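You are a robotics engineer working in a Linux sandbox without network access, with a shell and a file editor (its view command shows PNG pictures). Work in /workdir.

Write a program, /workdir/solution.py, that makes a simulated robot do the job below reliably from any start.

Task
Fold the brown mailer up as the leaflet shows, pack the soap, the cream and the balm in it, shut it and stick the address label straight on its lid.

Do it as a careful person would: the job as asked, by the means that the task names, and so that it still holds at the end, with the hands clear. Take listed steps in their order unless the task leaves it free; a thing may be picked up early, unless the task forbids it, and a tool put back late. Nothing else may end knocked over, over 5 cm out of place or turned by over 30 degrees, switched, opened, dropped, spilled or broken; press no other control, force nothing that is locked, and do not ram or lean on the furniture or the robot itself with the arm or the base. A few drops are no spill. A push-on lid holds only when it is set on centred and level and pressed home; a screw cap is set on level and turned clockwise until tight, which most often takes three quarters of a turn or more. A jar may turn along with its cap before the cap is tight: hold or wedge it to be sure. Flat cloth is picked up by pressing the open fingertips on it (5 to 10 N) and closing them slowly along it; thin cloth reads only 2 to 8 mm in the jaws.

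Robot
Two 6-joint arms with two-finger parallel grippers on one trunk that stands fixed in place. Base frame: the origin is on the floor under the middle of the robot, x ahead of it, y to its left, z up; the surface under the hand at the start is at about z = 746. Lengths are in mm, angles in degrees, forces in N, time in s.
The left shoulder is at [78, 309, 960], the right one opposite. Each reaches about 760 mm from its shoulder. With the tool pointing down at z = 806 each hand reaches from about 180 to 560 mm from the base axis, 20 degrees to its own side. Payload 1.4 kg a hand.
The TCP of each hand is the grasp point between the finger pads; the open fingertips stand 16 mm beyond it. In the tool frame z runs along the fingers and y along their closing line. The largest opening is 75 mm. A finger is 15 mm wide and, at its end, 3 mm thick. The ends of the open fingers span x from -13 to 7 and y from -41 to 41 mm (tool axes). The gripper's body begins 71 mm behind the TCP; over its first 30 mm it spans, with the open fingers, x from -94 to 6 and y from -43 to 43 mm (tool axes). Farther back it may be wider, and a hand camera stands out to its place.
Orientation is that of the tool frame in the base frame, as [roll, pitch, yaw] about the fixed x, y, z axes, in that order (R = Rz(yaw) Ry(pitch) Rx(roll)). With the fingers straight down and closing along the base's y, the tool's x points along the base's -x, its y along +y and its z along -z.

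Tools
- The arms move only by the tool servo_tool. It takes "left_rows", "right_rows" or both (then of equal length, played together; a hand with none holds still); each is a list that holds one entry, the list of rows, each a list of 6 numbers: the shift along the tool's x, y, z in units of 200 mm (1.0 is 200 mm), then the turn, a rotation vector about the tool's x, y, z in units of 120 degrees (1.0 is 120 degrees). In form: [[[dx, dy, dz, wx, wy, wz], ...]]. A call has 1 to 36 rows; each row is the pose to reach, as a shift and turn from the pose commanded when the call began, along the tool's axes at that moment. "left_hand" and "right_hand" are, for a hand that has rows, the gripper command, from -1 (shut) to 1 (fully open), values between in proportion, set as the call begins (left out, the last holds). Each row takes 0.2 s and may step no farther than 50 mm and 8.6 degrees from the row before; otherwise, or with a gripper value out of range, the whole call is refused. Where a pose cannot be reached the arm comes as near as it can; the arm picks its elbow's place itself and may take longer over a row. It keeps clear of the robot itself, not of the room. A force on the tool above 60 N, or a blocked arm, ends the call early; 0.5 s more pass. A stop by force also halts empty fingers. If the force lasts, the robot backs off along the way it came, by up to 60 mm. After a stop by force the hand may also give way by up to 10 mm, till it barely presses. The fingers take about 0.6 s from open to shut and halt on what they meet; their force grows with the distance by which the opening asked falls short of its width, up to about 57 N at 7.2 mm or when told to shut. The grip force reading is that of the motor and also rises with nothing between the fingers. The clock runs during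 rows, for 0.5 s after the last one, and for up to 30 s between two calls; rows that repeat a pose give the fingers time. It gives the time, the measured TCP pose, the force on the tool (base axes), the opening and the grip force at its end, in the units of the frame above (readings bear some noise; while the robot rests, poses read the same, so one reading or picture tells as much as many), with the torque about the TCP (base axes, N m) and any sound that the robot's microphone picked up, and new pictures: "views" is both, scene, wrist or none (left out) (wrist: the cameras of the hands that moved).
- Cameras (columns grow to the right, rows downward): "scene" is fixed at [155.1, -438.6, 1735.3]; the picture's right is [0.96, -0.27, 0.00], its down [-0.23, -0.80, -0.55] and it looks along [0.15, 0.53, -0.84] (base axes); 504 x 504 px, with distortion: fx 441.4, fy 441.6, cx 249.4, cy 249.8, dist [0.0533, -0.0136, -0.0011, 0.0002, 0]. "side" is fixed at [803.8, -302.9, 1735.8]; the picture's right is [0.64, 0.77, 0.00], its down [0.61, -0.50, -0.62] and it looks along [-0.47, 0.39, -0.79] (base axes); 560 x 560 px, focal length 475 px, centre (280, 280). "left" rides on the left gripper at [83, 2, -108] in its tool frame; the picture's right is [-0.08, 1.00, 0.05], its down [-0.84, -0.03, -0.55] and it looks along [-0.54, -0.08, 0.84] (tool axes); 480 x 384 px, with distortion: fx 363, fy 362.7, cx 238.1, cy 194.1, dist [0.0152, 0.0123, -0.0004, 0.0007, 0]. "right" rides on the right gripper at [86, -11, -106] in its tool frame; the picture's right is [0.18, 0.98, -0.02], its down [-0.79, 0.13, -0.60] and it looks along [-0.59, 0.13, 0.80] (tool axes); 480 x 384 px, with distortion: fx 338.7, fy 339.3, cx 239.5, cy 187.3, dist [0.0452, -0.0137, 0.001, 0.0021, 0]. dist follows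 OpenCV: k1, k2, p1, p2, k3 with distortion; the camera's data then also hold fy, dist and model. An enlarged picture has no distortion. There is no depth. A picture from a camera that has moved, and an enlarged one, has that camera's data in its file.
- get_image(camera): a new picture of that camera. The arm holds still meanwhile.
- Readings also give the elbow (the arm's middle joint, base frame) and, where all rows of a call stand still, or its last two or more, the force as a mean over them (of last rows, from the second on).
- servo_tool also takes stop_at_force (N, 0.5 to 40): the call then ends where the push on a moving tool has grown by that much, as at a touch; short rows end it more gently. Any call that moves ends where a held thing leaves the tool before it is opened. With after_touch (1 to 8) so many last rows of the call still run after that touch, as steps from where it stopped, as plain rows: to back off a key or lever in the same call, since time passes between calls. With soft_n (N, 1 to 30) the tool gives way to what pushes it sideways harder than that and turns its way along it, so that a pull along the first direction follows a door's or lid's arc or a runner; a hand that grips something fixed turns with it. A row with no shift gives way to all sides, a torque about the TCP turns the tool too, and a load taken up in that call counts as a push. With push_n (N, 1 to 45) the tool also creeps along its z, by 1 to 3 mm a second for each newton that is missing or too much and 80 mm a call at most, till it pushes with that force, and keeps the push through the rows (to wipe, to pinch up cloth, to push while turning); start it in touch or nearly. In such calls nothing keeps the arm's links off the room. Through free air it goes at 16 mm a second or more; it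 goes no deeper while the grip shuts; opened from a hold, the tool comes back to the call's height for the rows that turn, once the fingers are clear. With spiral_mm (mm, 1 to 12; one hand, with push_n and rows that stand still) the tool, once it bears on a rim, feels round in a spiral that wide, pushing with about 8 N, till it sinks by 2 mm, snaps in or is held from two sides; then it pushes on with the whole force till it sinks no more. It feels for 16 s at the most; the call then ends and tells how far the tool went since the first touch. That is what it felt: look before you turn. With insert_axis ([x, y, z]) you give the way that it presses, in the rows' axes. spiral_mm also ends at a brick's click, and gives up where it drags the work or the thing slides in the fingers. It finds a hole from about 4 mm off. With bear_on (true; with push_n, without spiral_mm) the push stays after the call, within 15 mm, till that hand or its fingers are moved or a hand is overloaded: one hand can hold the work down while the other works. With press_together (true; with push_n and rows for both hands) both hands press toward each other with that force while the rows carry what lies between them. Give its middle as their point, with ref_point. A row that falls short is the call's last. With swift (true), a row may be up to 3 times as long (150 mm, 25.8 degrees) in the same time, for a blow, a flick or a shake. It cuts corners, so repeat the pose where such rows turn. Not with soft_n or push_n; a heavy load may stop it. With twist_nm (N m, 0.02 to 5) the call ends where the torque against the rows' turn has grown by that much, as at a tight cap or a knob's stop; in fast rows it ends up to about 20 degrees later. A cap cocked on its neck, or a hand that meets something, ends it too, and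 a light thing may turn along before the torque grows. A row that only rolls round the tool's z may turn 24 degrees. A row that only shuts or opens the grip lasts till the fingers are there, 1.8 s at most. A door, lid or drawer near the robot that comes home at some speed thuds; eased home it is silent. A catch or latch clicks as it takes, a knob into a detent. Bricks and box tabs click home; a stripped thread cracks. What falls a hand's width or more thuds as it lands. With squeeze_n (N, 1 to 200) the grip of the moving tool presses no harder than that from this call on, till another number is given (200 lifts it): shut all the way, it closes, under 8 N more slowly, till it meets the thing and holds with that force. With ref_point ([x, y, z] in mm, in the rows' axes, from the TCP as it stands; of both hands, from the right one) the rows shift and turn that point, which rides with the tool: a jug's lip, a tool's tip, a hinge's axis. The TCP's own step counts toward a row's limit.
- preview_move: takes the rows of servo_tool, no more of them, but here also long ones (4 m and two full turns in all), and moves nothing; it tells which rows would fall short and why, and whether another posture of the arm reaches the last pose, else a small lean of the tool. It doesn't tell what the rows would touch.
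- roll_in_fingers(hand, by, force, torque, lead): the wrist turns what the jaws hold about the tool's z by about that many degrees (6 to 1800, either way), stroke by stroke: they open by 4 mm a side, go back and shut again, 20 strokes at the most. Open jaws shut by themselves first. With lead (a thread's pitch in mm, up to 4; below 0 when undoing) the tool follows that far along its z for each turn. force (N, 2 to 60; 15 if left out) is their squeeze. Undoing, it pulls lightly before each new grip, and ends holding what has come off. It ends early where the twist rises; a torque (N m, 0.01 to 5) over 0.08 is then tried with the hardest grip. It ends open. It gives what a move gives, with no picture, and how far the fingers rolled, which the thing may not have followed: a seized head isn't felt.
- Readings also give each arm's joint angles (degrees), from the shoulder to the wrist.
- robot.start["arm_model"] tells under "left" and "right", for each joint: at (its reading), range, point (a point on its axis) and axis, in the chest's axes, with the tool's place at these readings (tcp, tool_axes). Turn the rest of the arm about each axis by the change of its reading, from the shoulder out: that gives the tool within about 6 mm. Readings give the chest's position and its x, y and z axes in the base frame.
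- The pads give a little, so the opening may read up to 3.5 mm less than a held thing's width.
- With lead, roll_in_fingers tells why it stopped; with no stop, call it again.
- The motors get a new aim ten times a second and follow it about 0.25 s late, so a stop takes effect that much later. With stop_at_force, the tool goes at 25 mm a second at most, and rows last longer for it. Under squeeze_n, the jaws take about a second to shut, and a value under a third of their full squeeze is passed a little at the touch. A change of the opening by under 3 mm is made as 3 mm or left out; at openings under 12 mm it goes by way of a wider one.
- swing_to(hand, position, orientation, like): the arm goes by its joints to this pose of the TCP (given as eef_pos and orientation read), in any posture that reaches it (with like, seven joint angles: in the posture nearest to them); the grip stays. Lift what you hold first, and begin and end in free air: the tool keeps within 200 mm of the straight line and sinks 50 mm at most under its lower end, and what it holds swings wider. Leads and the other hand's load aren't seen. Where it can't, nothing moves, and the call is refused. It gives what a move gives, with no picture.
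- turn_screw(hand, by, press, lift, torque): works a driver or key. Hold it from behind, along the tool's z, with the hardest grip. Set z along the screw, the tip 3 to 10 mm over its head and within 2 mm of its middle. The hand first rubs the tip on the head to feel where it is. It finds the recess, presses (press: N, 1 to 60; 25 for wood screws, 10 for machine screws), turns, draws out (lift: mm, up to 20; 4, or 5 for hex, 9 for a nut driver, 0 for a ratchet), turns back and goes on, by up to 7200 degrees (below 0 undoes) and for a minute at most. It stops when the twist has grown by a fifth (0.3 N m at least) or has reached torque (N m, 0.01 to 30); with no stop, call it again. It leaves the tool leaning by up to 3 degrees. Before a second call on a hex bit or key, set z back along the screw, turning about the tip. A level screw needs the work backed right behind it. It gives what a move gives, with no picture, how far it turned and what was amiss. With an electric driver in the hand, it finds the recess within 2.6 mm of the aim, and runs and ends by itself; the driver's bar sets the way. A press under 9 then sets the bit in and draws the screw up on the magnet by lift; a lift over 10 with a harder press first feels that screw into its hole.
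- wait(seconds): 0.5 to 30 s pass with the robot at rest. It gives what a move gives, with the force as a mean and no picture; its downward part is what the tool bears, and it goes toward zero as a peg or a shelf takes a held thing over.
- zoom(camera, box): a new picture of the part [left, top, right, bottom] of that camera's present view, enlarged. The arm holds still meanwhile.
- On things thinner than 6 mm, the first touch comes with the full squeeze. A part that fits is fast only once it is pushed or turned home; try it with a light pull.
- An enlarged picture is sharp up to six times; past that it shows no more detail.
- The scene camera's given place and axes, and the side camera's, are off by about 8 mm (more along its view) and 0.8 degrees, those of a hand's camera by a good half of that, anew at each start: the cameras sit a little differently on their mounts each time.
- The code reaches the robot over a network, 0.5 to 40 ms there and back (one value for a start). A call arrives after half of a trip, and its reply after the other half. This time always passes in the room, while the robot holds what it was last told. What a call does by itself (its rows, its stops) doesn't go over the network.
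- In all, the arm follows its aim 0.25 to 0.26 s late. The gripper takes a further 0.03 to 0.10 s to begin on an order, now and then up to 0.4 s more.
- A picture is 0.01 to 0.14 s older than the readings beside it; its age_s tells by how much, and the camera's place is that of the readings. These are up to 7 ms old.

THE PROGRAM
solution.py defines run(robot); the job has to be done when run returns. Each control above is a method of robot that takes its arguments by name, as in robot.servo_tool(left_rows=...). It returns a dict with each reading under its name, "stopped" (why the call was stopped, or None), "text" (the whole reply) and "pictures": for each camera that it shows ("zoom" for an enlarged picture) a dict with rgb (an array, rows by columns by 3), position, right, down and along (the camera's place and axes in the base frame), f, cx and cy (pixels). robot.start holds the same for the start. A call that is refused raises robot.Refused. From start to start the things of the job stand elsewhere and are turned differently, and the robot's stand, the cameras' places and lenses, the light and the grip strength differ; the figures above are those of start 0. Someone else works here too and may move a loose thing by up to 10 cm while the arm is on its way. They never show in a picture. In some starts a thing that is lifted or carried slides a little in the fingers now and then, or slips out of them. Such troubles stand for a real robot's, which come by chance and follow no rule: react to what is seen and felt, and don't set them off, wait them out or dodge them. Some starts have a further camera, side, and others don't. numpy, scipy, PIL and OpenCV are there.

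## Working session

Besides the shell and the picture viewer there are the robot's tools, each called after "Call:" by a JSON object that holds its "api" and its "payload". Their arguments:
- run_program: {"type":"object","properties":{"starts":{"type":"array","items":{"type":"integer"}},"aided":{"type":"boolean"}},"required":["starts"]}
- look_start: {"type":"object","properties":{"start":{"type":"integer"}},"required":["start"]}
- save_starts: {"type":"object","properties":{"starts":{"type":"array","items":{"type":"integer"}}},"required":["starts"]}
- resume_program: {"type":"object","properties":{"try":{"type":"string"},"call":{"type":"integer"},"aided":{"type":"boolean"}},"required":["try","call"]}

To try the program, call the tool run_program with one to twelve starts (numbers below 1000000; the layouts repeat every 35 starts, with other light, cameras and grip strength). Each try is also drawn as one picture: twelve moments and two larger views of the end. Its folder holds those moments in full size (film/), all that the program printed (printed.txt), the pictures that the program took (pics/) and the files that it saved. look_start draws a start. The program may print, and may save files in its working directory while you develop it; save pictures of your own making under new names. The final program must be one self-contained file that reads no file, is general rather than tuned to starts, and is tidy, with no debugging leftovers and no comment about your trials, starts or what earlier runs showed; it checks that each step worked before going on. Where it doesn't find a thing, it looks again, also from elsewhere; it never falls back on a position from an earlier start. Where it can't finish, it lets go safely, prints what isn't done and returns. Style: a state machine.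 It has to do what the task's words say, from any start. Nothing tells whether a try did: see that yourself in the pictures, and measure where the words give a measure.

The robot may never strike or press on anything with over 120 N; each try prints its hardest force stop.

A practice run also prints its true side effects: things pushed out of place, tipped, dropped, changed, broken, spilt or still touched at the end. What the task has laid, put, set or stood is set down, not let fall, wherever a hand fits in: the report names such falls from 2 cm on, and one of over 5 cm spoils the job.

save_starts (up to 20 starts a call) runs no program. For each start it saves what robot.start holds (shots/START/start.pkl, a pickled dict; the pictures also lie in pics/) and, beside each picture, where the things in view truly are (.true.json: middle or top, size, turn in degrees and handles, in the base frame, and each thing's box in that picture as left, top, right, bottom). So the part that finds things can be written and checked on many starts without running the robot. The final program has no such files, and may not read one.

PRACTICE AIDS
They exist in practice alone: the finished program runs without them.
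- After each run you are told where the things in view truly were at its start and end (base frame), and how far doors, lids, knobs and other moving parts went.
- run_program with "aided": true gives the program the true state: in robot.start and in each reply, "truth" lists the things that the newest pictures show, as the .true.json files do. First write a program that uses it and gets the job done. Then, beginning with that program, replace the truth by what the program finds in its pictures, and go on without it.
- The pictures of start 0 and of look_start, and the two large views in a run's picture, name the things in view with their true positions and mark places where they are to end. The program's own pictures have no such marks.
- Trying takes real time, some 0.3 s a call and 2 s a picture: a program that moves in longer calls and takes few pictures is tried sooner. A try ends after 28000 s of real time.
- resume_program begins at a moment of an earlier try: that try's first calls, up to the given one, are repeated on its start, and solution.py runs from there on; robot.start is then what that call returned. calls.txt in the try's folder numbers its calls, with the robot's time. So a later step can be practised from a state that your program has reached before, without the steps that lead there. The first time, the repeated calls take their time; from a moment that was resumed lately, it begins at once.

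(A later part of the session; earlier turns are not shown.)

```bash
cd /workdir && cat src/n_job.py src/z_dev.py exp/job.py
```

```text
from m_label import *  # DEV


# ---------------------------------------------------------------- the job

# Room (mm) that the flat blank should keep from each thing, and how much that matters.
ELBOW_ROOM = [("feeder", 12, 1.0), ("feeder", 70, 0.008), ("board", 14, 1.0), ("board", 45, 0.01), ("leaflet", 8, 1.0)]


class Job(Labeller):
    """The state machine. Each state does a step, checks it and names the state that follows."""

    TRIES = 6

    def __init__(self, robot):
        super().__init__(robot)
        self.state, self.visits = ("survey",), Counter()
        self.nearest, self.flaws = 0.0, []

    def run(self):
        while self.state != ("done",) and self.visits[self.state] < self.TRIES:
            if enter(self): return  # TRACE
            self.visits[self.state] += 1
            try:
                if self.shaken and self.state != ("survey",):
                    free = [hand for hand in HANDS if hand not in self.burdens]
                    self.look(free[self.visits[self.state] % len(free)], "back", "lid")
                self.state = getattr(self, "state_" + self.state[0])(*self.state[1:])
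            except (Failure, self.rig.robot.Refused) as trouble:
                print(f"{' '.join(self.state)}: {trouble}")
                if failed(self, trouble): return  # TRACE
                self.let_go()
        for hand in list(self.burdens):
            self.attempt(self.put_back, hand)
        self.let_go()
        if self.state != ("done",):
            self.flaws.append(f"the step '{' '.join(self.state)}' and all that follows it")
        print("Not done: " + "; ".join(self.flaws) if self.flaws else "The mailer is packed, shut and labelled.")

    def attempt(self, step, *args, **options):
        try:
            step(*args, **options)
        except (Failure, self.rig.robot.Refused) as trouble:
            print(f"letting go: {trouble}")

    def let_go(self):
        """Free the hands of the mailer and draw them back. What they carry stays in them."""
        for hand in sorted(HANDS, key=lambda h: h in self.holds):
            self.attempt(self.release, hand)
            if hand not in self.burdens:
                self.attempt(self.rig.grip, hand, max(self.arms[hand].opening + 8, 26), squeeze_n=200)
            self.attempt(self.park, hand)
        self.angles.update(bottom=0.0, front=self.angles["front"] + self.angles["bottom"])
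        self.shaken = True

    def crowding(self, spots, yaw, wishes=ELBOW_ROOM):
        """How badly the flat blank would lack room at each of these spots."""
        rim = cut_edges({})[0][::3] @ rot(EZ, yaw).T + spots[:, None]
        return 0.3 * np.maximum(self.nearest - spots[:, 0], 0) ** 2 + sum(
            weight * np.maximum(room - box_distance(rim, *self.obstacles[name]).min(1), 0) ** 2
            for name, room, weight in wishes)

    def folding_place(self):
        """Where the blank has room, both lying straight and turned for folding."""
        options = []
        for y in range(-150, 96, 5):
            spots = np.array([(x, y, 0) for x in range(370, 451, 5)])
            turned = np.array([turned_for_folding(x, y) for x in spots[:, 0]])
            cost = (self.crowding(spots, 0) + self.crowding(turned[:, :3, 3], heading_of(turned[0]), ELBOW_ROOM[:-1])) / 2
            cost += ((spots[:, 0] - 400) / 25) ** 2 + ((y + 60) / 35) ** 2
            options.append((cost.min(), *spots[cost.argmin(), :2]))
        note("folding place", np.array(min(options)))  # TRACE
        return placed(*min(options)[1:], 0)

    def way_to(self, goal):
        """Places that lead the flat blank to the goal past its neighbours."""
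        count = steps_between(self.place, goal, 100, 16)
        offsets = plan_grid((-60, -60), (61, 61), 6, 0).reshape(-1, 3)
        places = [blend(self.place, goal, i / count) for i in range(1, count)]
        costs = [self.crowding(p[:3, 3] + offsets, heading_of(p)) + (offsets ** 2).sum(1) / 100 for p in places]
        return [shifted(p, offsets[cost.argmin()]) for p, cost in zip(places, costs)] + [goal]

    def box_place(self, room, yaw, low, high):
        """A place for the box with this room to the feeder, between these bounds of y."""
        return placed(max(385, self.nearest - 45), np.clip(corners(self.obstacles["feeder"])[:, 1].max() + room, low, high), yaw)

    def state_survey(self):
        for hand in HANDS:
            self.park(hand)
        if not self.find_blank():
            raise Failure("the blank is not in sight")
        anchor(self)  # TRACE
        x, y = self.place[:2, 3]
        self.nearest = x - 28
        self.obstacles = {"right": Block(placed(400, y - 530, 0), vec(400, 300, 80)),
                          "left": Block(placed(400, y + 530, 0), vec(400, 300, 30)),
                          "leaflet": Block(placed(x + 400, y, 0), vec(110, 400, 230))}
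        self.calibrate("right")
        self.check_blank()
        self.find_label(self.beside("right"))
        self.park("right")
        self.calibrate("left")
        self.check_blank()
        self.find_leaflet("left")
        self.find_cartons(CARTONS, self.beside("left"))
        del self.obstacles["left"]
        self.find_board()
        self.shaken = False
        self.look("left", "left inner", "lid")
        return "align",

    def state_align(self):
        goal, attempt = self.folding_place(), self.visits[self.state] - 1
        if steps_between(self.place, goal, 7 + 3 * attempt, 2.5 + attempt / 2) == 1:
            return "tip",
        # The fingers take the diagonal that turns the blank best, or the other one if that has not worked.
        ahead = (1 if heading_of(self.place) > 0 else -1) * (-1) ** (attempt in (2, 4))
        self.slide(vec(ahead * (DEPTH + 8), EAR_END + 3, 0), vec(ahead * 9, 16, 0), self.way_to(goal))
        self.park("right")
        self.look("left", "left inner", "lid")
        return self.state

    def state_tip(self):
        if self.angles["bottom"] > 8 or self.angles["front"] > 15:
            return "prop",
        if steps_between(self.place, self.folding_place(), 24, 5.5) > 1:
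            self.let_go()
            del self.visits["align",]
            return "align",
        self.tip_up()
        self.look("left", "lid", "left wing")
        return ("prop",) if self.angles["bottom"] > 8 else self.state

    def state_prop(self):
        if self.angles["back"] > 30:
            return "back",
        if self.angles["bottom"] + self.angles["front"] < 8:
            return "tip",
        self.raise_back()
        self.look("right", "lid", "right inner")
        return self.state

    def state_back(self):
        if self.angles["back"] > 80:
            return "front",
        self.hold_flap()
        self.set_back()
        self.look("left", "back", "left back ear", "left front ear")
        return self.state

    def state_front(self):
        if self.angles["front"] > 75:
            return "ear", "left", "back"
        self.hold_flap()
        self.set_front()
        self.look("left", "back", "left back ear", "left front ear")
        return self.state

    def state_ear(self, side, wall):
        if self.angles[f"{side} {wall} ear"] > 88 - self.visits[self.state]:
            return ("ear", side, "front") if wall == "back" else ("flap", side)
        self.hold_flap() if side == "left" else self.take_side("left")
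        self.fold_ear(side, wall)
        self.look(side, "back", side + " back ear", side + " front ear", side + " outer")
        return self.state

    def steady(self, side):
        """The other hand grips the box while this side's flap is folded."""
        if self.holds.get(other(side)) not in ("front", "side"):
            self.take_front("right", [{"back": 88}]) if side == "left" else self.take_side("left")
            self.look(side, "back", side + " top", side + " inner")

    def state_flap(self, side):
        if self.angles[side + " outer"] > 20:
            return "roll", side
        self.steady(side)
        self.raise_flap(side)
        self.look(side, "back", side + " top", side + " inner")
        return self.state

    def state_roll(self, side):
        if side in self.walls:
            return ("swap",) if side == "left" else ("turn",)
        self.steady(side)
        leaning_back, askew = self.angles["back"] < 82, heading_of(self.place) > 8
        if leaning_back:
            self.square_back(side)
        if askew:
            self.carry(other(side), placed(max(self.place[0, 3], 405), self.place[1, 3] + 15, 0))
        if leaning_back or askew:
            self.look(side, "back", side + " top", side + " inner")
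        self.roll_flap(side)
        self.release(other(side))
        self.park(other(side))
        return self.state

    def state_swap(self):
        self.take_side("left")
        self.carry("left", self.box_place(340, 0, -60, min(self.place[1, 3] + 120, 150)))
        self.look("right", "back", "right back ear", "right front ear")
        return "ear", "right", "back"

    def state_turn(self):
        self.take_side("right")
        self.carry("right", self.box_place(210, 40, -30, 60))
        self.release("right")
        self.park("right")
        self.look("left", "back")
        return "pick", "cream"

    def state_pick(self, name):
        if self.visits[self.state] > 1 and self.lies_inside(name):
            return "packed", name
        last = self.goods[name]
        way = [Block(blend(last.place, self.place, k), vec(90, 90, 0)) for k in (0.4, 0.75, 1)]
        self.find_cartons([name], self.around(last, 260) + [self.around(b, 440)[0] for b in way] + self.beside("left"))
        if steps_between(last.place, self.goods[name].place, 30, 360) > 1:
            self.find_cartons([name], self.around(self.goods[name], 260))
        self.rig.heard = ""
        self.pick(name)
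        if "crack" in self.rig.heard:
            self.flaws.append(f"the carton of the {name} has been dented")
        return "stow", name

    def state_stow(self, name):
        if "left" in self.burdens:
            self.stow(name)
            self.look("left", "back")
        return "packed" if self.lies_inside(name) else "pick", name

    def state_packed(self, name):
        self.packed.append(name)
        self.obstacles.pop(name, None)
        rest = [n for n in CARTONS if n not in self.packed]
        return ("pick", rest[0]) if rest else ("face",)

    def state_face(self):
        self.take_side("right")
        self.carry("right", self.box_place(175, 0, -40, 60))
        self.look("left", "lid", "left wing")
        return "wing", "left"

    def state_wing(self, side):
        wing = side + " wing"
        if self.angles[wing] > 84 - self.visits[self.state]:
            return ("wing", "right") if side == "left" else ("tuck",)
        self.take_side(other(side))
        if side in self.holds:
            self.release(side)
            self.park(side)
        if side == "right" and self.visits[self.state] == 1:
            self.carry("left", self.box_place(210, 0, 25, 60))
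            self.look(side, "lid", wing)
        self.turn_wing(side) if self.angles[wing] < 35 else self.pinch_wing(side)
        self.look(side, "lid", wing, "tuck")
        return self.state

    def state_tuck(self):
        if self.angles["tuck"] > 28:
            return "lid",
        self.take_side("left")
        self.break_tuck("right")
        self.release("left")
        self.park("left")
        self.look("right", "lid", "tuck")
        return self.state

    def state_lid(self):
        if self.angles["lid"] + self.angles["back"] > 177:
            return "peel",
        if "left" in self.holds:
            self.release("left")
            self.park("left")
            self.look("right", "lid", "tuck")
        self.make_way("right")
        self.shut_lid("right")
        self.park("left")
        self.look("right", "lid")
        return self.state

    def state_peel(self):
        self.find_label(self.around(self.label, 230) + self.beside("right"))
        grip, take_tilt, lay_tilt, turn = self.plan_label()
        if turn:
            self.slide(vec(DEPTH + 11, 70, 50), 14 * EX, [self.place @ placed(0, 0, turn)])
            self.park("left")
            self.look("right", "lid")
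            return self.state
        self.take_label(grip, take_tilt, lay_tilt)
        return "stick",

    def state_stick(self):
        if "right" in self.burdens:
            self.look("left", "lid")
            self.stick_label()
        return ("rub",) if self.label_on_lid() is not None else ("peel",)

    def state_rub(self):
        self.rub_label()
        self.look("right", "lid")
        off = self.label_on_lid()
        note("label off", off, lab(), lab("brown mailer"), tr("lid"))  # TRACE
        if off is None or np.hypot(*off[:2]) > 15 or abs(off[5]) > 6:
            self.flaws.append("the label is not straight in the middle of the lid")
        if self.angles["lid"] + self.angles["back"] < 174:
            self.flaws.append("the lid has come up again")
        return "done",


def run(robot):
    Job(robot).run()

# ---------------------------------------------------------------- development only
import pickle, base64, zlib, time, traceback
np.set_printoptions(precision=1, suppress=True, linewidth=250)
DEV = dict(calls=0, log=[], notes=[], truth=None, clock=0)
def note(*a):
    if not ''.join(map(str, a)).strip(): return
    DEV['notes'].append('[%d %.0fs] ' % (DEV['calls'], DEV['clock']) + ' '.join('%.2f' % x if isinstance(x, float) else str(x) for x in a))
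def trace(rig, tool, args, reply):
    DEV['calls'] += 1
    DEV['clock'] = reply.get('clock', DEV['clock'])
    if 'truth' in reply: DEV['truth'] = reply['truth']
    odd = {k: v for k, v in reply.items() if v and not any(w in k for w in ('text', 'clock', 'stops so', 'stopped in', '_eef', '_orient', 'force', '_torque', '_grip', 'joint', 'elbow', 'chest', 'truth', 'pictures'))}
    if odd and tool not in ('zoom',): note('!!', odd)
    job = DEV.get('job')
    DEV['log'].append(dict(n=DEV['calls'], tool=tool, reply=reply, pose={h: a.pose for h, a in rig.arms.items()}, goal={h: a.goal for h, a in rig.arms.items()},
        aim={h: a.aim for h, a in rig.arms.items()}, eye={h: a.eye() for h, a in rig.arms.items()}, q={h: (a.q, a.slack, a.opening) for h, a in rig.arms.items()}, fixed={c: v.pose for c, v in rig.fixed.items()},
        place=getattr(job, 'place', None), angles=dict(getattr(job, 'angles', {})), wall=time.time()))
def tr(*names):
    out = []
    for t in DEV['truth'] or []:
        n = t['name'].replace('brown mailer ', '').replace(' wall', '').replace('left ', 'L').replace('right ', 'R')
        if 'now' in t and 'mailer' in t['name'] and (abs(t['now'] - DEV.setdefault('last', {}).get(n, 0)) > 1.5 or n in names):
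            out.append('%s=%.0f' % (n, t['now'])); DEV['last'][n] = t['now']
        if n == 'brown mailer':
            b = 'box%s yaw%.0f tilt%s' % ([int(v) for v in t['centre']], t['yaw'] + 90, t['tilt'])
            if b != DEV.get('lastbox'): out.append(b)
            DEV['lastbox'] = b
    return 'TRUE ' + ' '.join(sorted(out))
def lean_of(p):
    z = -p[:3, 2]; heading = math.degrees(math.atan2(z[1], z[0])); tilt = math.degrees(math.acos(np.clip(z[2], -1, 1)))
    x = rot(rot(EZ, heading) @ EY, -tilt) @ p[:3, 0]
    return '%.0f/%.0f/%.0f' % (heading, tilt, math.degrees(math.atan2(x[1], x[0])))
def true_angles():
    return {t['name'][13:].replace(' wall', '').replace('lid wing', 'wing').replace('tuck flap', 'tuck').replace('lid tuck', 'tuck'): t['now'] for t in DEV['truth'] or [] if 'now' in t and 'mailer' in t['name']}
def true_place(job):
    t = thing('brown mailer')
    if t: return job.W @ placed(*t['centre'][:2], t['yaw'] + 90, job.z0)
def anchor(job):
    t = thing('brown mailer')
    if t: job.z0 = t['centre'][2] - 1.5; job.W = job.place @ inv(placed(*t['centre'][:2], t['yaw'] + 90, job.z0))
def check(job, name, block):
    t = thing(name)
    if t and hasattr(job, 'W'):
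        P = job.W @ placed(*t['centre'][:2], t['yaw'] + 90 * ('label' in name or 'board' in name), t['centre'][2])
        note('found', name, block.place[:2, 3], 'err', np.r_[(block.place - P)[:3, 3], wrap(heading_of(block.place) - heading_of(P), 180)], (np.sort(2 * block.half[:2]) - np.sort(t['size'][:2])) * ('label' not in name))
    else: note('found', name, block.place[:3, 3], heading_of(block.place), 2 * block.half)
def st(job, tag, h, spot=TIP):
    a = job.arms[h]; m = inv(job.place)
    note(tag, h[0], 'at', apply(m @ a.pose, spot), 'err', apply(m @ a.pose, spot) - apply(m @ a.goal, spot), 'F', a.force, 'w', a.opening, tr())
def _freeze(o):
    if isinstance(o, View):
        return ('@View', {k: (v.shape if k == 'rgb' else v) for k, v in o.__dict__.items() if k not in ('layers', 'free')})
    if isinstance(o, Block): return ('@@', *o)
    if isinstance(o, Burden): return ('@#', *o)
    if isinstance(o, dict): return {k: _freeze(v) for k, v in o.items()}
    if isinstance(o, (list, tuple)): return type(o)(_freeze(v) for v in o)
    if globals().get(type(o).__name__) is type(o) and hasattr(o, '__dict__'):
        return ('@' + type(o).__name__, {k: _freeze(v) for k, v in o.__dict__.items() if k != 'robot'})
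    return o
def _thaw(o):
    if isinstance(o, tuple) and len(o) == 3 and isinstance(o[0], str) and o[0] == '@#': return Burden(*o[1:])
    if isinstance(o, tuple) and len(o) == 3 and isinstance(o[0], str) and o[0] == '@@': return Block(*o[1:])
    if isinstance(o, tuple) and len(o) == 2 and isinstance(o[0], str) and o[0][0] == '@':
        c = globals()[o[0][1:]]; x = c.__new__(c); x.__dict__.update({k: _thaw(v) for k, v in o[1].items()})
        if c is View: x.rgb = np.zeros(x.rgb, np.uint8)
        return x
    if isinstance(o, dict): return {k: _thaw(v) for k, v in o.items()}
    if isinstance(o, (list, tuple)): return type(o)(_thaw(v) for v in o)
    return o
def checkpoint(job, name):
    pickle.dump((DEV['calls'], _freeze(job.__dict__)), open('ck_%d.pkl' % DEV['calls'], 'wb'))
    note('== CHECKPOINT', name, tr())
def revive(cls, robot):
    if not CHECKPOINT:
        job = cls(robot)
    else:
        DEV['calls'], d = pickle.loads(zlib.decompress(base64.b64decode(CHECKPOINT)))
        job = cls.__new__(cls); job.__dict__.update(_thaw(d)); job.rig.robot = robot; job.arms = job.rig.arms; job.visits = Counter(job.visits)
    DEV['job'] = job
    for a in job.arms.values(): a.__dict__.setdefault('push', np.zeros(3)); a.__dict__.setdefault('load', [])
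    for k, v in dict(seen_place=job.place, seen_angles=dict(job.angles), shaken=False, burdens={}, flaws=[], goods={n: b for n, b in job.obstacles.items() if n in CARTONS}, walls=[s for s in HANDS if job.angles.get(s + ' inner', 0) > 70]).items(): job.__dict__.setdefault(k, v)
    return job
def snap(job, size=190, cams=('scene', 'side'), at=(30, 0, 40)):
    for c in cams:
        if c in job.rig.fixed: job.rig.close_up(c, apply(job.place, np.array(at) + size * np.r_[np.eye(3)[:2], -np.eye(3)[:2]]))
def run(robot):  # replaces the plain run
    t = time.time()
    import signal
    def bark(*a): raise RuntimeError('watchdog')
    signal.signal(signal.SIGVTALRM, bark); signal.setitimer(signal.ITIMER_VIRTUAL, 200 if "MOCK" in globals() else 1500, 5)
    signal.signal(signal.SIGALRM, bark); signal.setitimer(signal.ITIMER_REAL, 6000, 5)
    try:
        main(robot)
    except Exception:
        note(" | ".join(l.strip() for l in traceback.format_exc().split("\n") if l.strip(" ~^") and "File" not in l)[-420:])
    note('wall %.0f cpu %.0f' % (time.time() - t, time.process_time()))
    open('notes.txt', 'w').write('\n'.join(DEV['notes']) + '\n')
    pickle.dump(DEV['log'], open('log.pkl', 'wb'))
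def begin_look(job):
    DEV['first'] = DEV['calls'] + 1; DEV['guess'] = job.place; DEV['t0'] = time.process_time()
def short(n): return n.replace('left ', 'L').replace('right ', 'R').replace(' ear', 'E')
def end_look(job, hand, panels, est):
    seen = {}; t = None; p = None
    for e in DEV['log'][-60:]:
        if e['n'] >= DEV['first'] and e['reply'].get('pictures'):
            DEV['truth'] = e['reply'].get('truth'); seen.update(true_angles()); t = thing('brown mailer') or t
    if t is not None and hasattr(job, 'W'):
        p = job.W @ placed(*t['centre'][:2], t['yaw'] + 90, job.z0)
        if t['tilt'] >= 3 and job.angles['back'] < 20: seen['bottom'] = t['tilt']; seen['front'] = seen.get('front', t['tilt']) - t['tilt']; p = p @ frame(p=(DEPTH * (1 - math.cos(math.radians(t['tilt']))), 0, 0))
    DEV['log'][-1]['look2'] = dict(prior=dict(job.angles), former=dict(job.seen_angles), seen=seen, place=p, guess=job.place, first=DEV['first'], hand=hand, panels=panels, doubts=job.doubts(), state=job.state, got=est and (est.place, est.angles))
    if est is None: return
    A = est.angles; err = gap(p, est.place)[[0, 1, 5]] if p is not None else np.zeros(3)
    note('look', gap(DEV['guess'], est.place)[[0, 1, 5]], '%d%%/%d' % (100 * est.share(), len(est.sightings)), '' if est.sound else 'UNSOUND',
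         ' '.join('%s %.0f(%.0f)' % (short(n), A[n], min(est.margins[n], 99)) for n in PANELS if abs(A[n] - job.seen_angles[n]) > 5 or abs(A[n] - job.angles[n]) > 5),
         ' '.join('WRONG %s %.0f/%.0f' % (short(n), A[n], a) for n, a in seen.items() if abs(A[n] - a) > 5 + 7 * ('top' in n or 'inner' in n)), 'OFF %s' % err if np.abs(err).max() > 2.2 else '', '%.0fs' % (time.process_time() - DEV['t0']))
def draw(job, poses=None, angles=None, openings=None, name='/workdir/view/d.png', k=1.0):
    out = []; m = inv(job.place); angles = job.angles if angles is None else angles
    for ax in (np.array([[0, -1, 0], [-1, 0, 0]]), np.array([[0, -1, 0], [0, 0, -1]]), np.array([[-1, 0, 0], [0, 0, -1]])):
        im = np.full((420, 460, 3), 255, np.uint8); c = vec(230, 210 if ax[1, 0] else 390)
        P = lambda p: np.round(k * np.asarray(p) @ ax.T + c).astype(np.int32)
        for h, col in zip(HANDS, ((0, 0, 220), (220, 90, 0))):
            a = job.arms[h]; ce, ra, _ = body_spheres(a, (poses or {}).get(h, a.goal), (openings or {}).get(h, a.opening))
            for p, r in zip(P(apply(m, ce)), ra): cv2.circle(im, tuple(map(int, p)), max(1, int(k * r)), col, 1)
        for n, t in folded(angles).items(): cv2.polylines(im, [P(apply(t, np.c_[PANELS[n].outline, np.full(len(PANELS[n].outline), MID)]))], True, (0, 90, 0), 2)
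        for pl, half in job.boxes():
            cv2.polylines(im, [cv2.convexHull(P(apply(m @ pl, np.array([(x, y, z) for x in (1, -1) for y in (1, -1) for z in (1, -1)]) * half)))], True, (120, 120, 120), 1)
        out.append(im)
    cv2.imwrite(name, np.hstack(out))
def why(job, hand, pose, angles, opening=0.0, skip=()):
    arm = job.arms[hand]; q = arm.posture(pose)[0]; c, r, m = body_spheres(arm, pose, opening)
    t = job.arms[other(hand)]; tc, tr_, _ = body_spheres(t, t.goal, t.opening); big = r > 3
    card = {n: (card_distance(c[big], job.place, angles, [k for k in PANELS if k != n]) - r[big]).min() for n in PANELS if n not in skip}
    n = min(card, key=card.get)
    box = [int((box_distance(c, *b) - r).min()) for b in job.boxes()]
    return 'q%s margin %.0f plate %.0f table %.0f mate %.0f %s %.0f boxes %s' % (q.round().astype(int), m, plate_gap(arm, q, opening), (c[big, 2] - r[big]).min(), sphere_gap(c, r, tc, tr_), n, card[n], box)
def thing(name):
    for t in DEV['truth'] or []:
        if t['name'] == name: return t
def lab(name='address label'): return ' '.join(str(v) for k, v in (thing(name) or {}).items() if k not in ('name', 'box', 'size'))
def shots(job, p, size=90):
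    for c in job.rig.fixed: job.rig.close_up(c, p + size * np.r_[np.eye(3), -np.eye(3)])
def enter(job):
    if DEV.get('state') != job.state or job.shaken: checkpoint(job, ' '.join(job.state))
    DEV['state'] = job.state
    return job.state[:len(DEV.get('until', 'x'))] == DEV.get('until')
def failed(job, trouble):
    note('FAILURE', trouble, [f.name for f in traceback.extract_tb(trouble.__traceback__)[1:]]); DEV['fails'] = DEV.get('fails', 0) + 1
    if job.place is not None: shots(job, apply(job.place, (30, 0, 40)), 200)
    return DEV['fails'] > DEV.get('patience', 0)
def main(robot):
    DEV['patience']=2; job=revive(Job,robot); job.run()
```

```bash
cd /workdir && cat src/e_survey.py src/f_moves.py
```

```text
from d_plan import *  # DEV


# ---------------------------------------------------------------- the bench

def other(hand):
    return HANDS[1 - HANDS.index(hand)]


class Bench:
    """What is known of the table, and the moves that any step may use."""

    def __init__(self, robot):
        self.rig = Rig(robot)
        self.arms = self.rig.arms
        self.place = self.seen_place = None
        self.angles, self.seen_angles = dict.fromkeys(PANELS, 0.0), dict.fromkeys(PANELS, 0.0)
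        self.walls, self.shaken, self.trusted = [], False, []
        self.obstacles = {}
        self.holds, self.grasp = {}, None
        self.goods, self.packed, self.burdens, self.label = {}, [], {}, None

    def boxes(self):
        """Place and half sizes of all that the hands keep clear of, the robot's own plate included."""
        left, right = (apply(arm.foot(arm.errors), arm.chain.points[0]) for arm in self.arms.values())
        x, y, z = (left + right) / 2
        turn = math.degrees(math.atan2(right[0] - left[0], left[1] - right[1]))
        return [(placed(x, y, turn, z - 74), vec(112, 424, 30)), *self.obstacles.values()]

    def room(self, hand, poses, opening=0.0):
        """Per pose, the room (mm) to the table, each thing on it, the other arm and the joints' ends.

        The fingertips' room to the mailer is also given by itself, as they may stand astride a wall.
        """
        arm, mate = self.arms[hand], self.arms[other(hand)]
        centres, radii, margin = body_spheres(arm, poses, opening, True)
        theirs, their_radii, _ = body_spheres(mate, mate.pose, mate.opening)
        free = [centres[..., 2]] + [box_distance(centres, place, half) for place, half in self.boxes()]
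        if self.place is not None:
            card = card_distance(centres, self.place, self.angles)
            free += [card, card + 100 * (radii > 4)]
        return np.stack([(f - radii).min(-1) for f in free]
                        + [6 * margin, sphere_gap(centres, radii, theirs, their_radii) - 10,
                           plate_gap(arm, arm.posture(poses)[0], opening)], -1)

    def route(self, hand, target, opening):
        """Row poses through free air to the target; it goes over or round what is in the way."""
        arm = self.arms[hand]
        start = arm.goal
        ends = np.minimum(12.0, self.room(hand, [start, target], opening) - 1.5)

        def spare(poses):
            away = np.array([np.linalg.norm(poses[:, :3, 3] - p[:3, 3], axis=1) for p in (start, target)])
            need = np.minimum(12.0, np.min(ends[:, None] + 0.1 * np.maximum(away - 60, 0)[..., None], 0))
            return (self.room(hand, poses, opening) - need).min(-1)

        for height, back in ((0, 0), (50, 0), (100, 0), (0, 70), (160, 0), (130, 70), (220, 0), (200, 100), (280, 0)):
            exits = [backed(p, back) for p in (start, target)]
            over = [shifted(p, EZ * max(0, height - apply(p, TIP)[2])) for p in exits]
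            stops = [start, *(self.within_reach(hand, p) for p in (exits[0], *over, exits[1])), target]
            path = [p for a, b in zip(stops, stops[1:]) if np.abs(gap(a, b)).max() > 0.05
                    for p in self.rig.sweep(hand, a, b)] or [target]
            fine = np.array([blend(a, b, s) for a, b in zip([start] + path, path) for s in (0.25, 0.5, 0.75, 1)])
            if spare(fine).min() >= 0:
                return path
        corners = search_way(*arm.posture([start, target])[0], lambda q: spare(arm.poses(q)) >= 0)
        note("search", hand, corners is not None and len(corners), ends.min(1), ends.argmin(1))  # TRACE
        if corners is None:
            raise Failure(f"there is no free way for the {hand} hand")
        path = [start]
        for a, b in zip(corners, corners[1:]):
            leg = arm.poses(joint_line(a, b))
            for pose, after in zip(leg, leg[1:]):
                if steps_between(path[-1], after, 40, 7) > 1:
                    path.append(pose)
            path += [leg[-1]] * 2
        return path[1:-2] + [target]

    def within_reach(self, hand, pose):
        arm = self.arms[hand]
        for _ in range(6):
            q = arm.posture(pose)[0]
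            if q[2] > 0:
                break
            pose = shifted(pose, 25 * unit((apply(arm.stand, arm.chain.points[0]) - pose[:3, 3]) * vec(1, 1, 0)))
        if arm.chain.margin(q) > 3:
            return pose
        return arm.true_pose(np.clip(q, arm.chain.low + 3, arm.chain.high - 3), 0.0)

    def go(self, hand, target, grip=None, then=(), speed=60):
        """Travel to the target, then on along straight lines through the poses in then."""
        arm = self.arms[hand]
        target = arm.relaxed(target, 2)
        path = self.route(hand, target, max(arm.opening, grip or 0))
        if grip is not None and grip < arm.opening - 6 and self.room(hand, arm.goal, 0).min() < 12:
            # The fingers may still be astride something: they shut once they are away from it.
            self.rig.play({hand: path})
            path = [target] * 2
        if then:
            path += [target] + through(target, then, speed)
        self.rig.play({hand: path}, None if grip is None else {hand: grip})

    def peer(self, hand, pose):
        """The hand camera's picture from this pose, once the arm has come to rest."""
        self.go(hand, pose, 0, [pose])
        return self.rig.picture(hand)

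    def rest_pose(self, hand):
        return self.arms[hand].true_pose(vec(-35, -8, 112, 68, 90, 0), 0.0)

    def park(self, hand):
        self.go(hand, self.rest_pose(hand), 0)

    def make_way(self, hand):
        """The other hand draws back, unless it holds the mailer."""
        mate = other(hand)
        if mate not in self.holds and steps_between(self.arms[mate].goal, self.rest_pose(mate), 20, 10) > 1:
            self.park(mate)

    def find_blank(self):
        """Place the flat blank by the fixed cameras, and those cameras by the blank."""
        found = {}
        for camera in self.rig.fixed:
            view = self.rig.picture(camera)
            ahead = placed(400, 0, 0)
            place, _ = search_blank(view, inv(ahead) @ view.pose, (200, 300), np.arange(-180, 180, 3), 5)
            place = ahead @ place
            view = self.rig.close_up(camera, apply(place, cut_edges({})[0] * 1.08))
            place = place @ search_blank(view, inv(place) @ view.pose, (24, 24), np.arange(-4, 4.1), 2)[0]
            seen, _, good, share = fit_camera(view, inv(place) @ view.pose, {}, [25, 25, 15, 1, 1, 2],
                                              [6, 4, 3, 2, 1.5, 1.2])
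            note("blank", camera, good, share, place[:2, 3])  # TRACE
            if good > 130 and share > 0.35:
                found[camera] = (good, place, seen)
        if not found:
            return False
        self.place = self.seen_place = max(found.values(), key=lambda f: f[0])[1]
        for camera, (_, _, seen) in found.items():
            self.rig.fixed[camera].pose = self.place @ seen
        self.trusted = list(found)
        return True

    def sight_blank(self, hand, view, wide):
        """Measure the hand camera's pose against the flat blank and keep it for the arm's calibration."""
        arm = self.arms[hand]
        pose = inv(self.place) @ view.pose
        if wide:
            pose = inv(search_blank(view, pose, (70, 70), np.arange(-10.5, 10.6, 1.5), 3)[0]) @ pose
        seen, info, good, share = fit_camera(view, pose, {}, [30, 30, 30, 5, 5, 5], [8, 6, 4, 3, 2, 1.5, 1.2])
        note("sight", hand, good, share, gap(inv(self.place) @ arm.pose, seen @ inv(arm.eye())))  # TRACE
        if good < 60 or share < 0.62:
            return not wide and self.sight_blank(hand, view, True)
        spread = 3 * np.linalg.inv(info + 1e-6 * np.eye(6)) + np.diag([0.3] * 3 + [0.05] * 3) ** 2
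        arm.sights.append((arm.q, arm.slack, self.place, seen, np.linalg.cholesky(np.linalg.inv(spread)).T))
        return True

    def calibrate(self, hand):
        """Look at the blank from many sides, to learn where this hand truly is."""
        arm, s = self.arms[hand], SIGN[hand]
        views, arm.sights = [], []
        for x, y, z, heading, tilt, spin in (
                (-20, 90, 190, 0, 0, 180), (0, 110, 140, 90, 20, 120), (30, 130, 100, 90, 10, 75),
                (60, 120, 80, 80, 40, 170), (-30, 150, 80, 90, 50, 215), (-20, 60, 90, 100, 40, 270),
                (-50, 0, 110, 180, 35, 260), (20, -40, 120, 0, 0, 225), (-60, -70, 100, 270, 15, 170),
                (-60, 40, 90, 190, 40, 90), (110, 60, 110, 180, 25, 100), (60, 40, 100, 20, 20, 165),
                (-80, 80, 75, 0, 15, 190)):
            tip = self.place[:3, 3] + vec(x, s * y, z)
            options = [tip_pose(tip, leaning(s * heading, tilt * k, s * (180 + (spin - 180) * k)))
                       for k in (1, 0.85, 0.7, 0.5, 0.3)] + [tip_pose(tip, leaning(s * 150, 25, s * 170))]
            usable = np.flatnonzero(self.room(hand, options).min(-1) > 20)
            if not len(usable):
                continue
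            views.append(self.peer(hand, options[usable[0]]))
            if len(views) in (3, 8):
                arm.trace_fingers(views)
            if self.sight_blank(hand, views[-1], len(arm.sights) < 5):
                misfit = arm.calibrate()
        if len(arm.sights) < 6 or np.median(misfit) > 4:
            raise Failure(f"the {hand} hand's camera does not make out the blank")
        card = apply(self.place, plan_grid((-100, -80), (220, 80), 10, THICK))
        pixels = [(view, view.project(card, view.pose)) for view in views]
        arm.tint = np.median(np.vstack([sample(v.layers, px)[sample(v.free, px) > 0.99] for v, px in pixels]), 0)
        note("calibrated", hand, misfit, arm.errors)  # TRACE
from e_survey import *  # DEV


# ---------------------------------------------------------------- planned moves

class Stop:
    """A place for the fingertips, on a face with this normal, while the mailer has these angles."""

    def __init__(self, point, normal, angles, skip=(), lean=180):
        self.point, self.normal, self.angles, self.skip, self.lean = point, normal, angles, skip, lean

    def poses(self, turns, spot=TIP):
        reach = np.abs(self.normal @ turns) @ vec(6.1, 1.9, 0)
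        return poses_at(self.point + reach[:, None] * self.normal, turns, spot)


def fork(rim, way, opening, tilt, lean=0.0, out=0.0, up=0.0, depth=0.0):
    """Tool pose astride an edge, which lies so deep on the outer finger's pad. At tilt 90 the fingers
    run along the panel; way tells on which side the camera is."""
    r = rot(EX, -tilt) @ rot(EY, lean) @ leaning(0, 0, 180 if way > 0 else 0)
    return rim @ frame(r, vec(0, out, up) - r @ vec(0, way * opening / 2, TIP[2] - depth))


class Mover(Bench):
    """Moves whose hand orientation is chosen by the room there is."""

    def strain(self, hand, poses, angles, opening=0.0, skip=(), mate=True, push=np.zeros(3)):
        """Per pose: 0 with ample room, 1 where the arm just touches something or a joint is at its end."""
        arm, poses = self.arms[hand], np.asarray(poses)
        q = arm.posture(poses)[0]
        cost = np.maximum((18 - arm.chain.margin(q)) / 14, (34 - q[:, 2]) / 22)
        cost = np.maximum(cost, (16 - plate_gap(arm, q, opening, push)) / 13)
        near = np.flatnonzero(cost < 1)
        cost[cost >= 1] += 3
        if not len(near):
            return cost
        centres, radii, _ = body_spheres(arm, poses[near], opening)
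        want = np.full(len(radii), 20.0)
        spheres = hand_spheres(opening)
        want[:len(spheres)] = np.clip(0.2 * np.hypot(spheres[:, 0], spheres[:, 2] - TIP[2]), 0, 20)
        free = centres[..., 2].copy()
        low = free - radii < 250
        lying = [n for n, t in folded(angles).items() if t[2, 2] > 0.999 and t[2, 3] < 1]
        free[low] = np.minimum(free[low], card_distance(centres[low], self.place, angles, lying + list(skip)))
        for place, half in self.boxes():
            free = np.minimum(free, box_distance(centres, place, half) - 4)
        lack = ((want - free + radii) / (want + 2.5)).max(-1)
        if mate:
            theirs = self.arms[other(hand)]
            there, their_radii, _ = body_spheres(theirs, theirs.goal, theirs.opening)
            big, bigger = radii > 3, their_radii > 3
            apart = sphere_gap(centres[:, big], radii[big], there[bigger], their_radii[bigger])
            lack = np.maximum(lack, (40 - apart) / 26)
        cost[near] = np.maximum(cost[near], lack)
        return np.maximum(cost, 0)

    def plan(self, hand, stops, liking=None, opening=0.0, spot=TIP, turns=None, mate=True):
        """One tool pose per stop, with much room and little turning from one to the next."""
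        turns = self.place[:3, :3] @ (LEANINGS if turns is None else turns)
        extra = np.zeros(len(turns)) if liking is None else liking(turns)
        trail, total = [], None
        for stop in stops:
            poses = stop.poses(turns, spot)
            strain = self.strain(hand, poses, stop.angles, opening, stop.skip, mate)
            good = np.flatnonzero((strain < 1.4) & (-turns[:, 2, 2] >= math.cos(math.radians(stop.lean))))
            if not len(good):
                note("no room at", len(trail), strain.min(), self.strain(hand, poses, stop.angles, opening, stop.skip, False).min())  # TRACE
                raise Failure(f"the {hand} hand has no room for its move")
            q = self.arms[hand].posture(poses[good])[0]
            cost, before = 2 * strain[good] ** 2 / (1.5 - strain[good]) + extra[good], None
            if trail:
                turn = turn_between(turns[good], trail[-1][0][:, :3, :3])
                step = turn / 150 + (turn / 50) ** 2 + 1e3 * (turn > 36)
                step += total + 1e3 * (np.abs(q[:, None, 5] - trail[-1][1][:, 5]) > 70)
                before = step.argmin(1)
                cost = cost + step.min(1)
            total = cost
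            trail.append((poses[good], q, before, strain[good]))
        if total.min() > 1e3:
            raise Failure(f"the {hand} hand has no room for its move")
        i, path, worst = total.argmin(), [], []
        for poses, _, before, strain in trail[::-1]:
            path.append(poses[i])
            worst.append(strain[i])  # TRACE
            i = None if before is None else before[i]
        note("plan", hand, [lean_of(inv(self.place) @ p) for p in path[::-1]], np.array(worst[::-1]))  # TRACE
        return path[::-1]

    def choose(self, hand, options, stages, mate=True, skip=()):
        """The option whose poses have most room. Each stage is (pose of an option, angles, opening)."""
        strains = np.array([self.strain(hand, [pose(*o) for _, o in options], angles, opening, skip, mate)
                            for pose, angles, opening in stages])
        worst = strains.max(0)
        best = np.argmin(worst ** 2 + 0.2 * strains.mean(0) + 5 * (worst >= 1) + [cost for cost, _ in options])
        note("choose", hand, options[best][1], strains[:, best])  # TRACE
        if worst[best] >= 0.8: k = stages[strains[:, best].argmax()]; "MOCK" in globals() and draw(self, {hand: k[0](*options[best][1])}, k[1], {hand: k[2]}); note(why(self, hand, k[0](*options[best][1]), k[1], k[2], skip))  # TRACE
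        if worst[best] >= 1.3:
            raise Failure(f"the {hand} hand has no room for its move")
        return options[best][1]

    def lookout(self, hand, points, way, distance):
        """A pose from which the hand's camera sees the points clear of the fingers, from about this way and distance."""
        arm = self.arms[hand]
        eye = arm.eye()
        sight = eye[:3, :3] @ unit(vec(0, -0.2, 1))
        off = np.degrees(np.arccos(np.clip(-(LEANINGS @ sight) @ unit(way), -1, 1)))
        turns, off = LEANINGS[off < 50], off[off < 50]
        scales, middle = (1, 0.8, 1.3), (points.min(0) + points.max(0)) / 2
        poses = np.vstack([poses_at(middle, turns, eye[:3, 3] + k * distance * sight) for k in scales])
        q = arm.posture(poses)[0]
        cost = np.concatenate([(off / 20) ** 2 + 3 * abs(k - 1) for k in scales])
        cost += np.linalg.norm((q - arm.q) * LEVER, axis=1) / 500 + 1e3 * ((arm.chain.margin(q) < 6) | (q[:, 2] < 20))
        eyes, tip = poses @ eye, apply(inv(eye), TIP)
        x, y, z = np.moveaxis((points - eyes[:, None, :3, 3]) @ eyes[:, :3, :3], -1, 0)
        behind_fingers = np.abs(x / z - tip[0] / tip[2]) < 0.05 + 0.75 * (y / z - tip[1] / tip[2])
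        cost += 6 * ((np.abs(x) > 0.62 * z) | (np.abs(y) > 0.49 * z) | behind_fingers).mean(1)
        for part in np.array_split(np.argsort(cost)[:600], 10):
            good = part[(self.room(hand, poses[part], arm.opening).min(-1) > 25) & (cost[part] < 1e3)]
            if len(good):
                return poses[good[0]]
        raise Failure(f"the {hand} hand has no room to look")

    def panel(self, name, angles=None):
        return self.place @ folded(self.angles if angles is None else angles)[name]

    def face(self, panel, point, angles=None):
        """Where a point of a panel lies, and the normal of the panel's inner face."""
        t = self.panel(panel, angles)
        return apply(t, point), t[:3, 2]

    def rim(self, panel, point, heading, angles=None):
        """A frame on a panel's edge: x along the edge, y outward, z off the inner face."""
        return self.panel(panel, angles) @ placed(*point, heading - 90)

    def shape(self, changes):
        return {**self.angles, **changes}

    def hold(self, hand, u, spots, force, shapes=(), opening=0.0):
        """Press the mailer on the table at one of these spots across it, clear of the shapes that it is to take.

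        Open fingers keep it from turning.
        """
        outboard = abs(spots[0]) > WIDTH
        if outboard:
            self.angles.update({f"{hand} {part}": 0.0 for part in ("outer", "top", "inner")})
        turns = self.place[:3, :3] @ (STANCES if opening else LEANINGS[LEANINGS[:, 2, 2] < -0.7])
        poses = np.vstack([Stop(apply(self.place, (u, v, THICK)), EZ, self.angles).poses(turns) for v in spots])
        strain = np.max([self.strain(hand, poses, self.shape(a), opening, (), False, -force * EZ)
                         for a in shapes or [{}]], 0)
        centres, radii, _ = body_spheres(self.arms[hand], poses, opening)
        across = (radii - SIGN[hand] * apply(inv(self.place), centres)[..., 1]).max(1)
        cost = 3 * strain ** 2 + across / 60 + 2 * (1 + poses[:, 2, 2])
        pose = poses[cost.argmin()]
        note("hold", hand, lean_of(inv(self.place) @ pose), strain[cost.argmin()])  # TRACE
        if strain[cost.argmin()] >= 0.9: note(why(self, hand, pose, self.shape((shapes or [{}])[-1]), opening)); "MOCK" in globals() and draw(self, {hand: pose}, self.shape((shapes or [{}])[-1]), {hand: opening})  # TRACE
        if strain[cost.argmin()] >= 1.3:
            raise Failure(f"the {hand} hand has no room to hold the mailer")
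        raised = math.tan(math.radians(self.angles["bottom" if u > -DEPTH else "front"])) * abs(u + DEPTH)
        self.release(hand)
        self.go(hand, shifted(pose, (20 + raised) * EZ), opening, [pose], 40)
        self.holds[hand] = "flap" if outboard else "face"
        self.rig.press(hand, -force * EZ)

    def slide(self, nook, outward, places):
        """Close two fingertips in on the mailer, at this point and its opposite, and slide it through these places."""
        stages = [self.place]
        for place in places:
            a, n = stages[-1], steps_between(stages[-1], place, 7, 2.0)
            stages += [blend(a, place, (i + 1) / n) for i in range(n)]
        stages = [blend(*stages[:2], k) for k in (0, 0.15, 0.5)] + stages[1:] + stages[-1:] * 2
        paths, pushes, clear, down = {}, {}, {}, 1.7 * (nook[2] == 0)
        for hand, s in SIGN.items():
            turns = np.array([leaning(h, t, 180 - s * k) for t in (0, 8, 16, 24, 32)
                              for h in range(0, 360 if t else 1, 30) for k in (0, 30, 60, 90)])
            middle = stages[len(stages) // 2][:3, :3]

            def at(place, out=0.0):
                point = apply(place, (nook + out * (outward + 30 * EZ)) * (s, s, 1))
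                return Stop(point, EZ, self.angles).poses(place[:3, :3] @ middle.T @ turns)

            checks = [at(p) for p in stages[::4]] + [at(stages[0], 1), at(stages[-1], 1)]
            strain = np.max([self.strain(hand, poses, self.angles, 0, PANELS if i else (), False)
                             for i, poses in enumerate(checks)], 0)
            best = np.argmin(3 * strain ** 2 + 8 * turns[:, 2, 2] + turns[:, 0, 0] / 2)
            note("slide", hand, lean_of(turns[best]), strain[best])  # TRACE
            if strain[best] >= 1.3:
                raise Failure(f"the {hand} hand has no room to slide the mailer")
            path = paths[hand] = [at(p)[best] for p in stages]
            drags = [unit(b[:3, 3] - a[:3, 3] + 3 * EZ) * vec(1, 1, 0) for a, b in zip(path, path[1:])]
            pushes[hand] = np.array([down * (drag - EZ) - (0.5 if down else 2.5) * s * p[:3, :3] @ unit(outward)
                                     for drag, p in zip(drags, stages)])
            clear[hand] = [shifted(path[i], s * stages[i][:3, :3] @ outward) for i in (0, -1)]
            self.go(hand, shifted(clear[hand][0], 20 * EZ), 0, clear[hand][:1], 40)
        self.rig.play({h: clear[h][:1] + through(clear[h][0], paths[h][:1], 25) for h in HANDS}, None,
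                      {h: np.linspace(-down * EZ, pushes[h][0] + down / 4 * EZ, 5) for h in HANDS})
        count, extra = len(stages) - 1, {hand: np.zeros(3) for hand in HANDS}
        for rows in np.array_split(np.arange(count - 1), math.ceil(count / 4)) + [[count - 1]]:
            self.rig.play({h: [paths[h][i + 1] for i in rows] for h in HANDS}, None, {h: pushes[h][rows] + extra[h] for h in HANDS})
            extra = {h: np.clip(extra[h] + 0.5 * self.arms[h].lag() * vec(1, 1, 0), -3, 3) for h in HANDS}
            for h in paths: st(self, "slide %s" % extra[h], h)  # TRACE
        self.place = stages[-1]
        self.rig.play({h: [shifted(blend(paths[h][-1], clear[h][1], k), 30 * k * k * EZ) for k in (0, 0.3, 0.6, 1)] for h in HANDS})

    def lift_off(self, hand, height=25):
        self.rig.press(hand, np.zeros(3), 2)
        self.rig.line(hand, [shifted(self.arms[hand].goal, height * EZ)], 60)

    def release(self, hand):
        """End this hand's hold on the mailer, if it has one."""
        hold = self.holds.pop(hand, None)
        if hold in ("face", "flap"):
            self.lift_off(hand, 14)
        elif hold:
            self.rig.press(hand, np.zeros(3), 1)
            self.rig.grip(hand, 30, 2)
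            self.rig.line(hand, [shifted(self.arms[hand].goal, (HEIGHT + 16 - self.arms[hand].tip[2]) * EZ)])

    def shove(self, hand, poses, pushes, speed=60, grip=None):
        """Go through the poses while the fingertips exert the push that belongs to each."""
        arm = self.arms[hand]
        if DEV.get("step") and len(poses) > 2: return [(self.shove(hand, [p], [f], speed, grip), st(self, "step", hand, DEV["step"](arm))) for p, f in zip(poses, pushes)]  # TRACE
        path, forces = [arm.goal], [arm.push]
        for pose, push in zip(poses, pushes):
            leg = through(path[-1], [pose], speed)
            path += leg
            forces += list(np.linspace(forces[-1], push, len(leg) + 1)[1:])
        self.rig.play({hand: path[1:]}, None if grip is None else {hand: grip}, {hand: forces[1:]})

    def guide(self, hand, poses, pushes, speed=40, extra=np.zeros(3)):
        """Shove through the poses one by one, and add to the pushes what it takes to keep up."""
        for pose, push in zip(poses, pushes):
            self.shove(hand, [pose], [push + extra], speed)
            extra = np.clip(extra + 0.6 * self.arms[hand].lag(), -2.5, 2.5)
            st(self, "guide %s" % extra, hand)  # TRACE
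        return extra
```

```bash
cd /workdir && tools/nn 082_start186 'CHECKPOINT survey' 30 220; ls runs/082_start186/pics | grep png | head -70 | tr '\n' ' '
```

```text
0 == survey 
4 blank scene 209 0.53 [424.3 147.7]
6 blank side 212 0.54 [422.3 154.3]
8 sight right 116 0.63 [-8.1 8.9 5.8 4. -1.9 1.7]
10 sight right 91 0.59 [0.6 0.2 -5. 0.2 -0.3 0.4]
12 sight right 102 0.68 [1.7 1.3 -5.8 -0.1 -0.1 0.5]
14 sight right 92 0.66 [3.6 2.5 -2.7 0.7 -0. 0.7]
16 sight right 73 0.65 [-5.4 -3.1 4.4 0.2 -0.4 -0.6]
18 sight right 38 0.58 [-0.7 1.2 2.2 -0.5 -0.1 -0.2]
20 sight right 123 0.69 [-4.9 1.9 1.9 -0.6 -0.3 -0.1]
22 sight right 94 0.64 [-1.4 -1.2 0.7 -0.2 -0. -0.4]
24 sight right 139 0.72 [-0.6 1.3 -1.9 -0.4 -0.2 -0.1]
24 calibrated right [0.8 3.8 41. 1. 1.8 1. 0.8] [0.4 0.1 1.2 -5.2 0.7 -1.5 -0.1 0.9 -0.7 -1. -0.3 0. 0.5 0.1 0.2 0.1 -11.6 -3.5 2.7 -0.1 -0.6 0.3 0.3 -0.2 0.1 0.4 0. 0.]
28 found address label [361.1 -323.7] err [7.8 1. 2.7 0.2] [0. 0.]
31 sight left 45 0.33 [-5.8 2.3 10. -1.9 3.2 0.9]
33 sight left 167 0.67 [-1.3 10.3 2.6 -2.1 3.5 0.6]
35 sight left 110 0.60 [7.9 -0.9 3.2 0.3 -0.3 0.1]
37 sight left 130 0.77 [-6.7 -4.1 -1.1 -0.2 -0.4 -0.2]
39 sight left 142 0.66 [1.5 -1.7 1.3 0.1 0.1 0.1]
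41 sight left 36 0.41 [2. -5.5 3.2 -0. -0.1 0.5]
43 sight left 62 0.38 [-1.1 -18. -4.1 -0.5 -0.6 0.1]
45 sight left 48 0.36 [3.2 -15.7 2. 0.4 -0.8 0.3]
47 sight left 94 0.50 [-0.2 -13.2 1.6 -0.3 -0.6 0.3]
49 sight left 125 0.61 [-6.2 -5.1 -3.3 -0.9 0.1 -0.4]
51 sight left 49 0.40 [-2.2 -6. 1.6 -0.5 -0.2 -0.1]
53 sight left 31 0.32 [-1.2 -11.8 4. 0.2 -0.3 0.1]
55 sight left 57 0.69 [8.2 -7.5 4.5 -0.4 2. 0.1]
55 FAILURE the left hand's camera does not make out the blank ['state_survey', 'calibrate']
61 == survey box[422, 157, 752] yaw-29
65 blank scene 212 0.54 [420.5 155.3]
000_left.png 000_right.png 000_scene.png 000_side.png 003_scene.png 004_zoom.png 005_side.png 006_zoom.png 009_right.png 011_right.png 014_right.png 016_right.png 019_right.png 021_right.png 023_right.png 026_right.png 028_right.png 029_zoom.png 030_zoom.png 033_right.png 036_left.png 039_left.png 041_left.png 044_left.png 046_left.png 049_left.png 051_left.png 054_left.png 056_left.png 059_left.png 061_left.png 064_left.png 066_left.png 067_zoom.png 068_zoom.png 076_scene.png 077_zoom.png 078_side.png 079_zoom.png 082_right.png 084_right.png 087_right.png 089_right.png 092_right.png 094_right.png 096_right.png 099_right.png 101_right.png 102_zoom.png 103_zoom.png 112_scene.png 113_zoom.png 114_side.png 115_zoom.png 117_right.png 120_right.png 122_right.png 124_right.png 127_right.png 129_right.png 131_right.png 134_right.png 136_right.png 137_zoom.png 138_zoom.png 
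```

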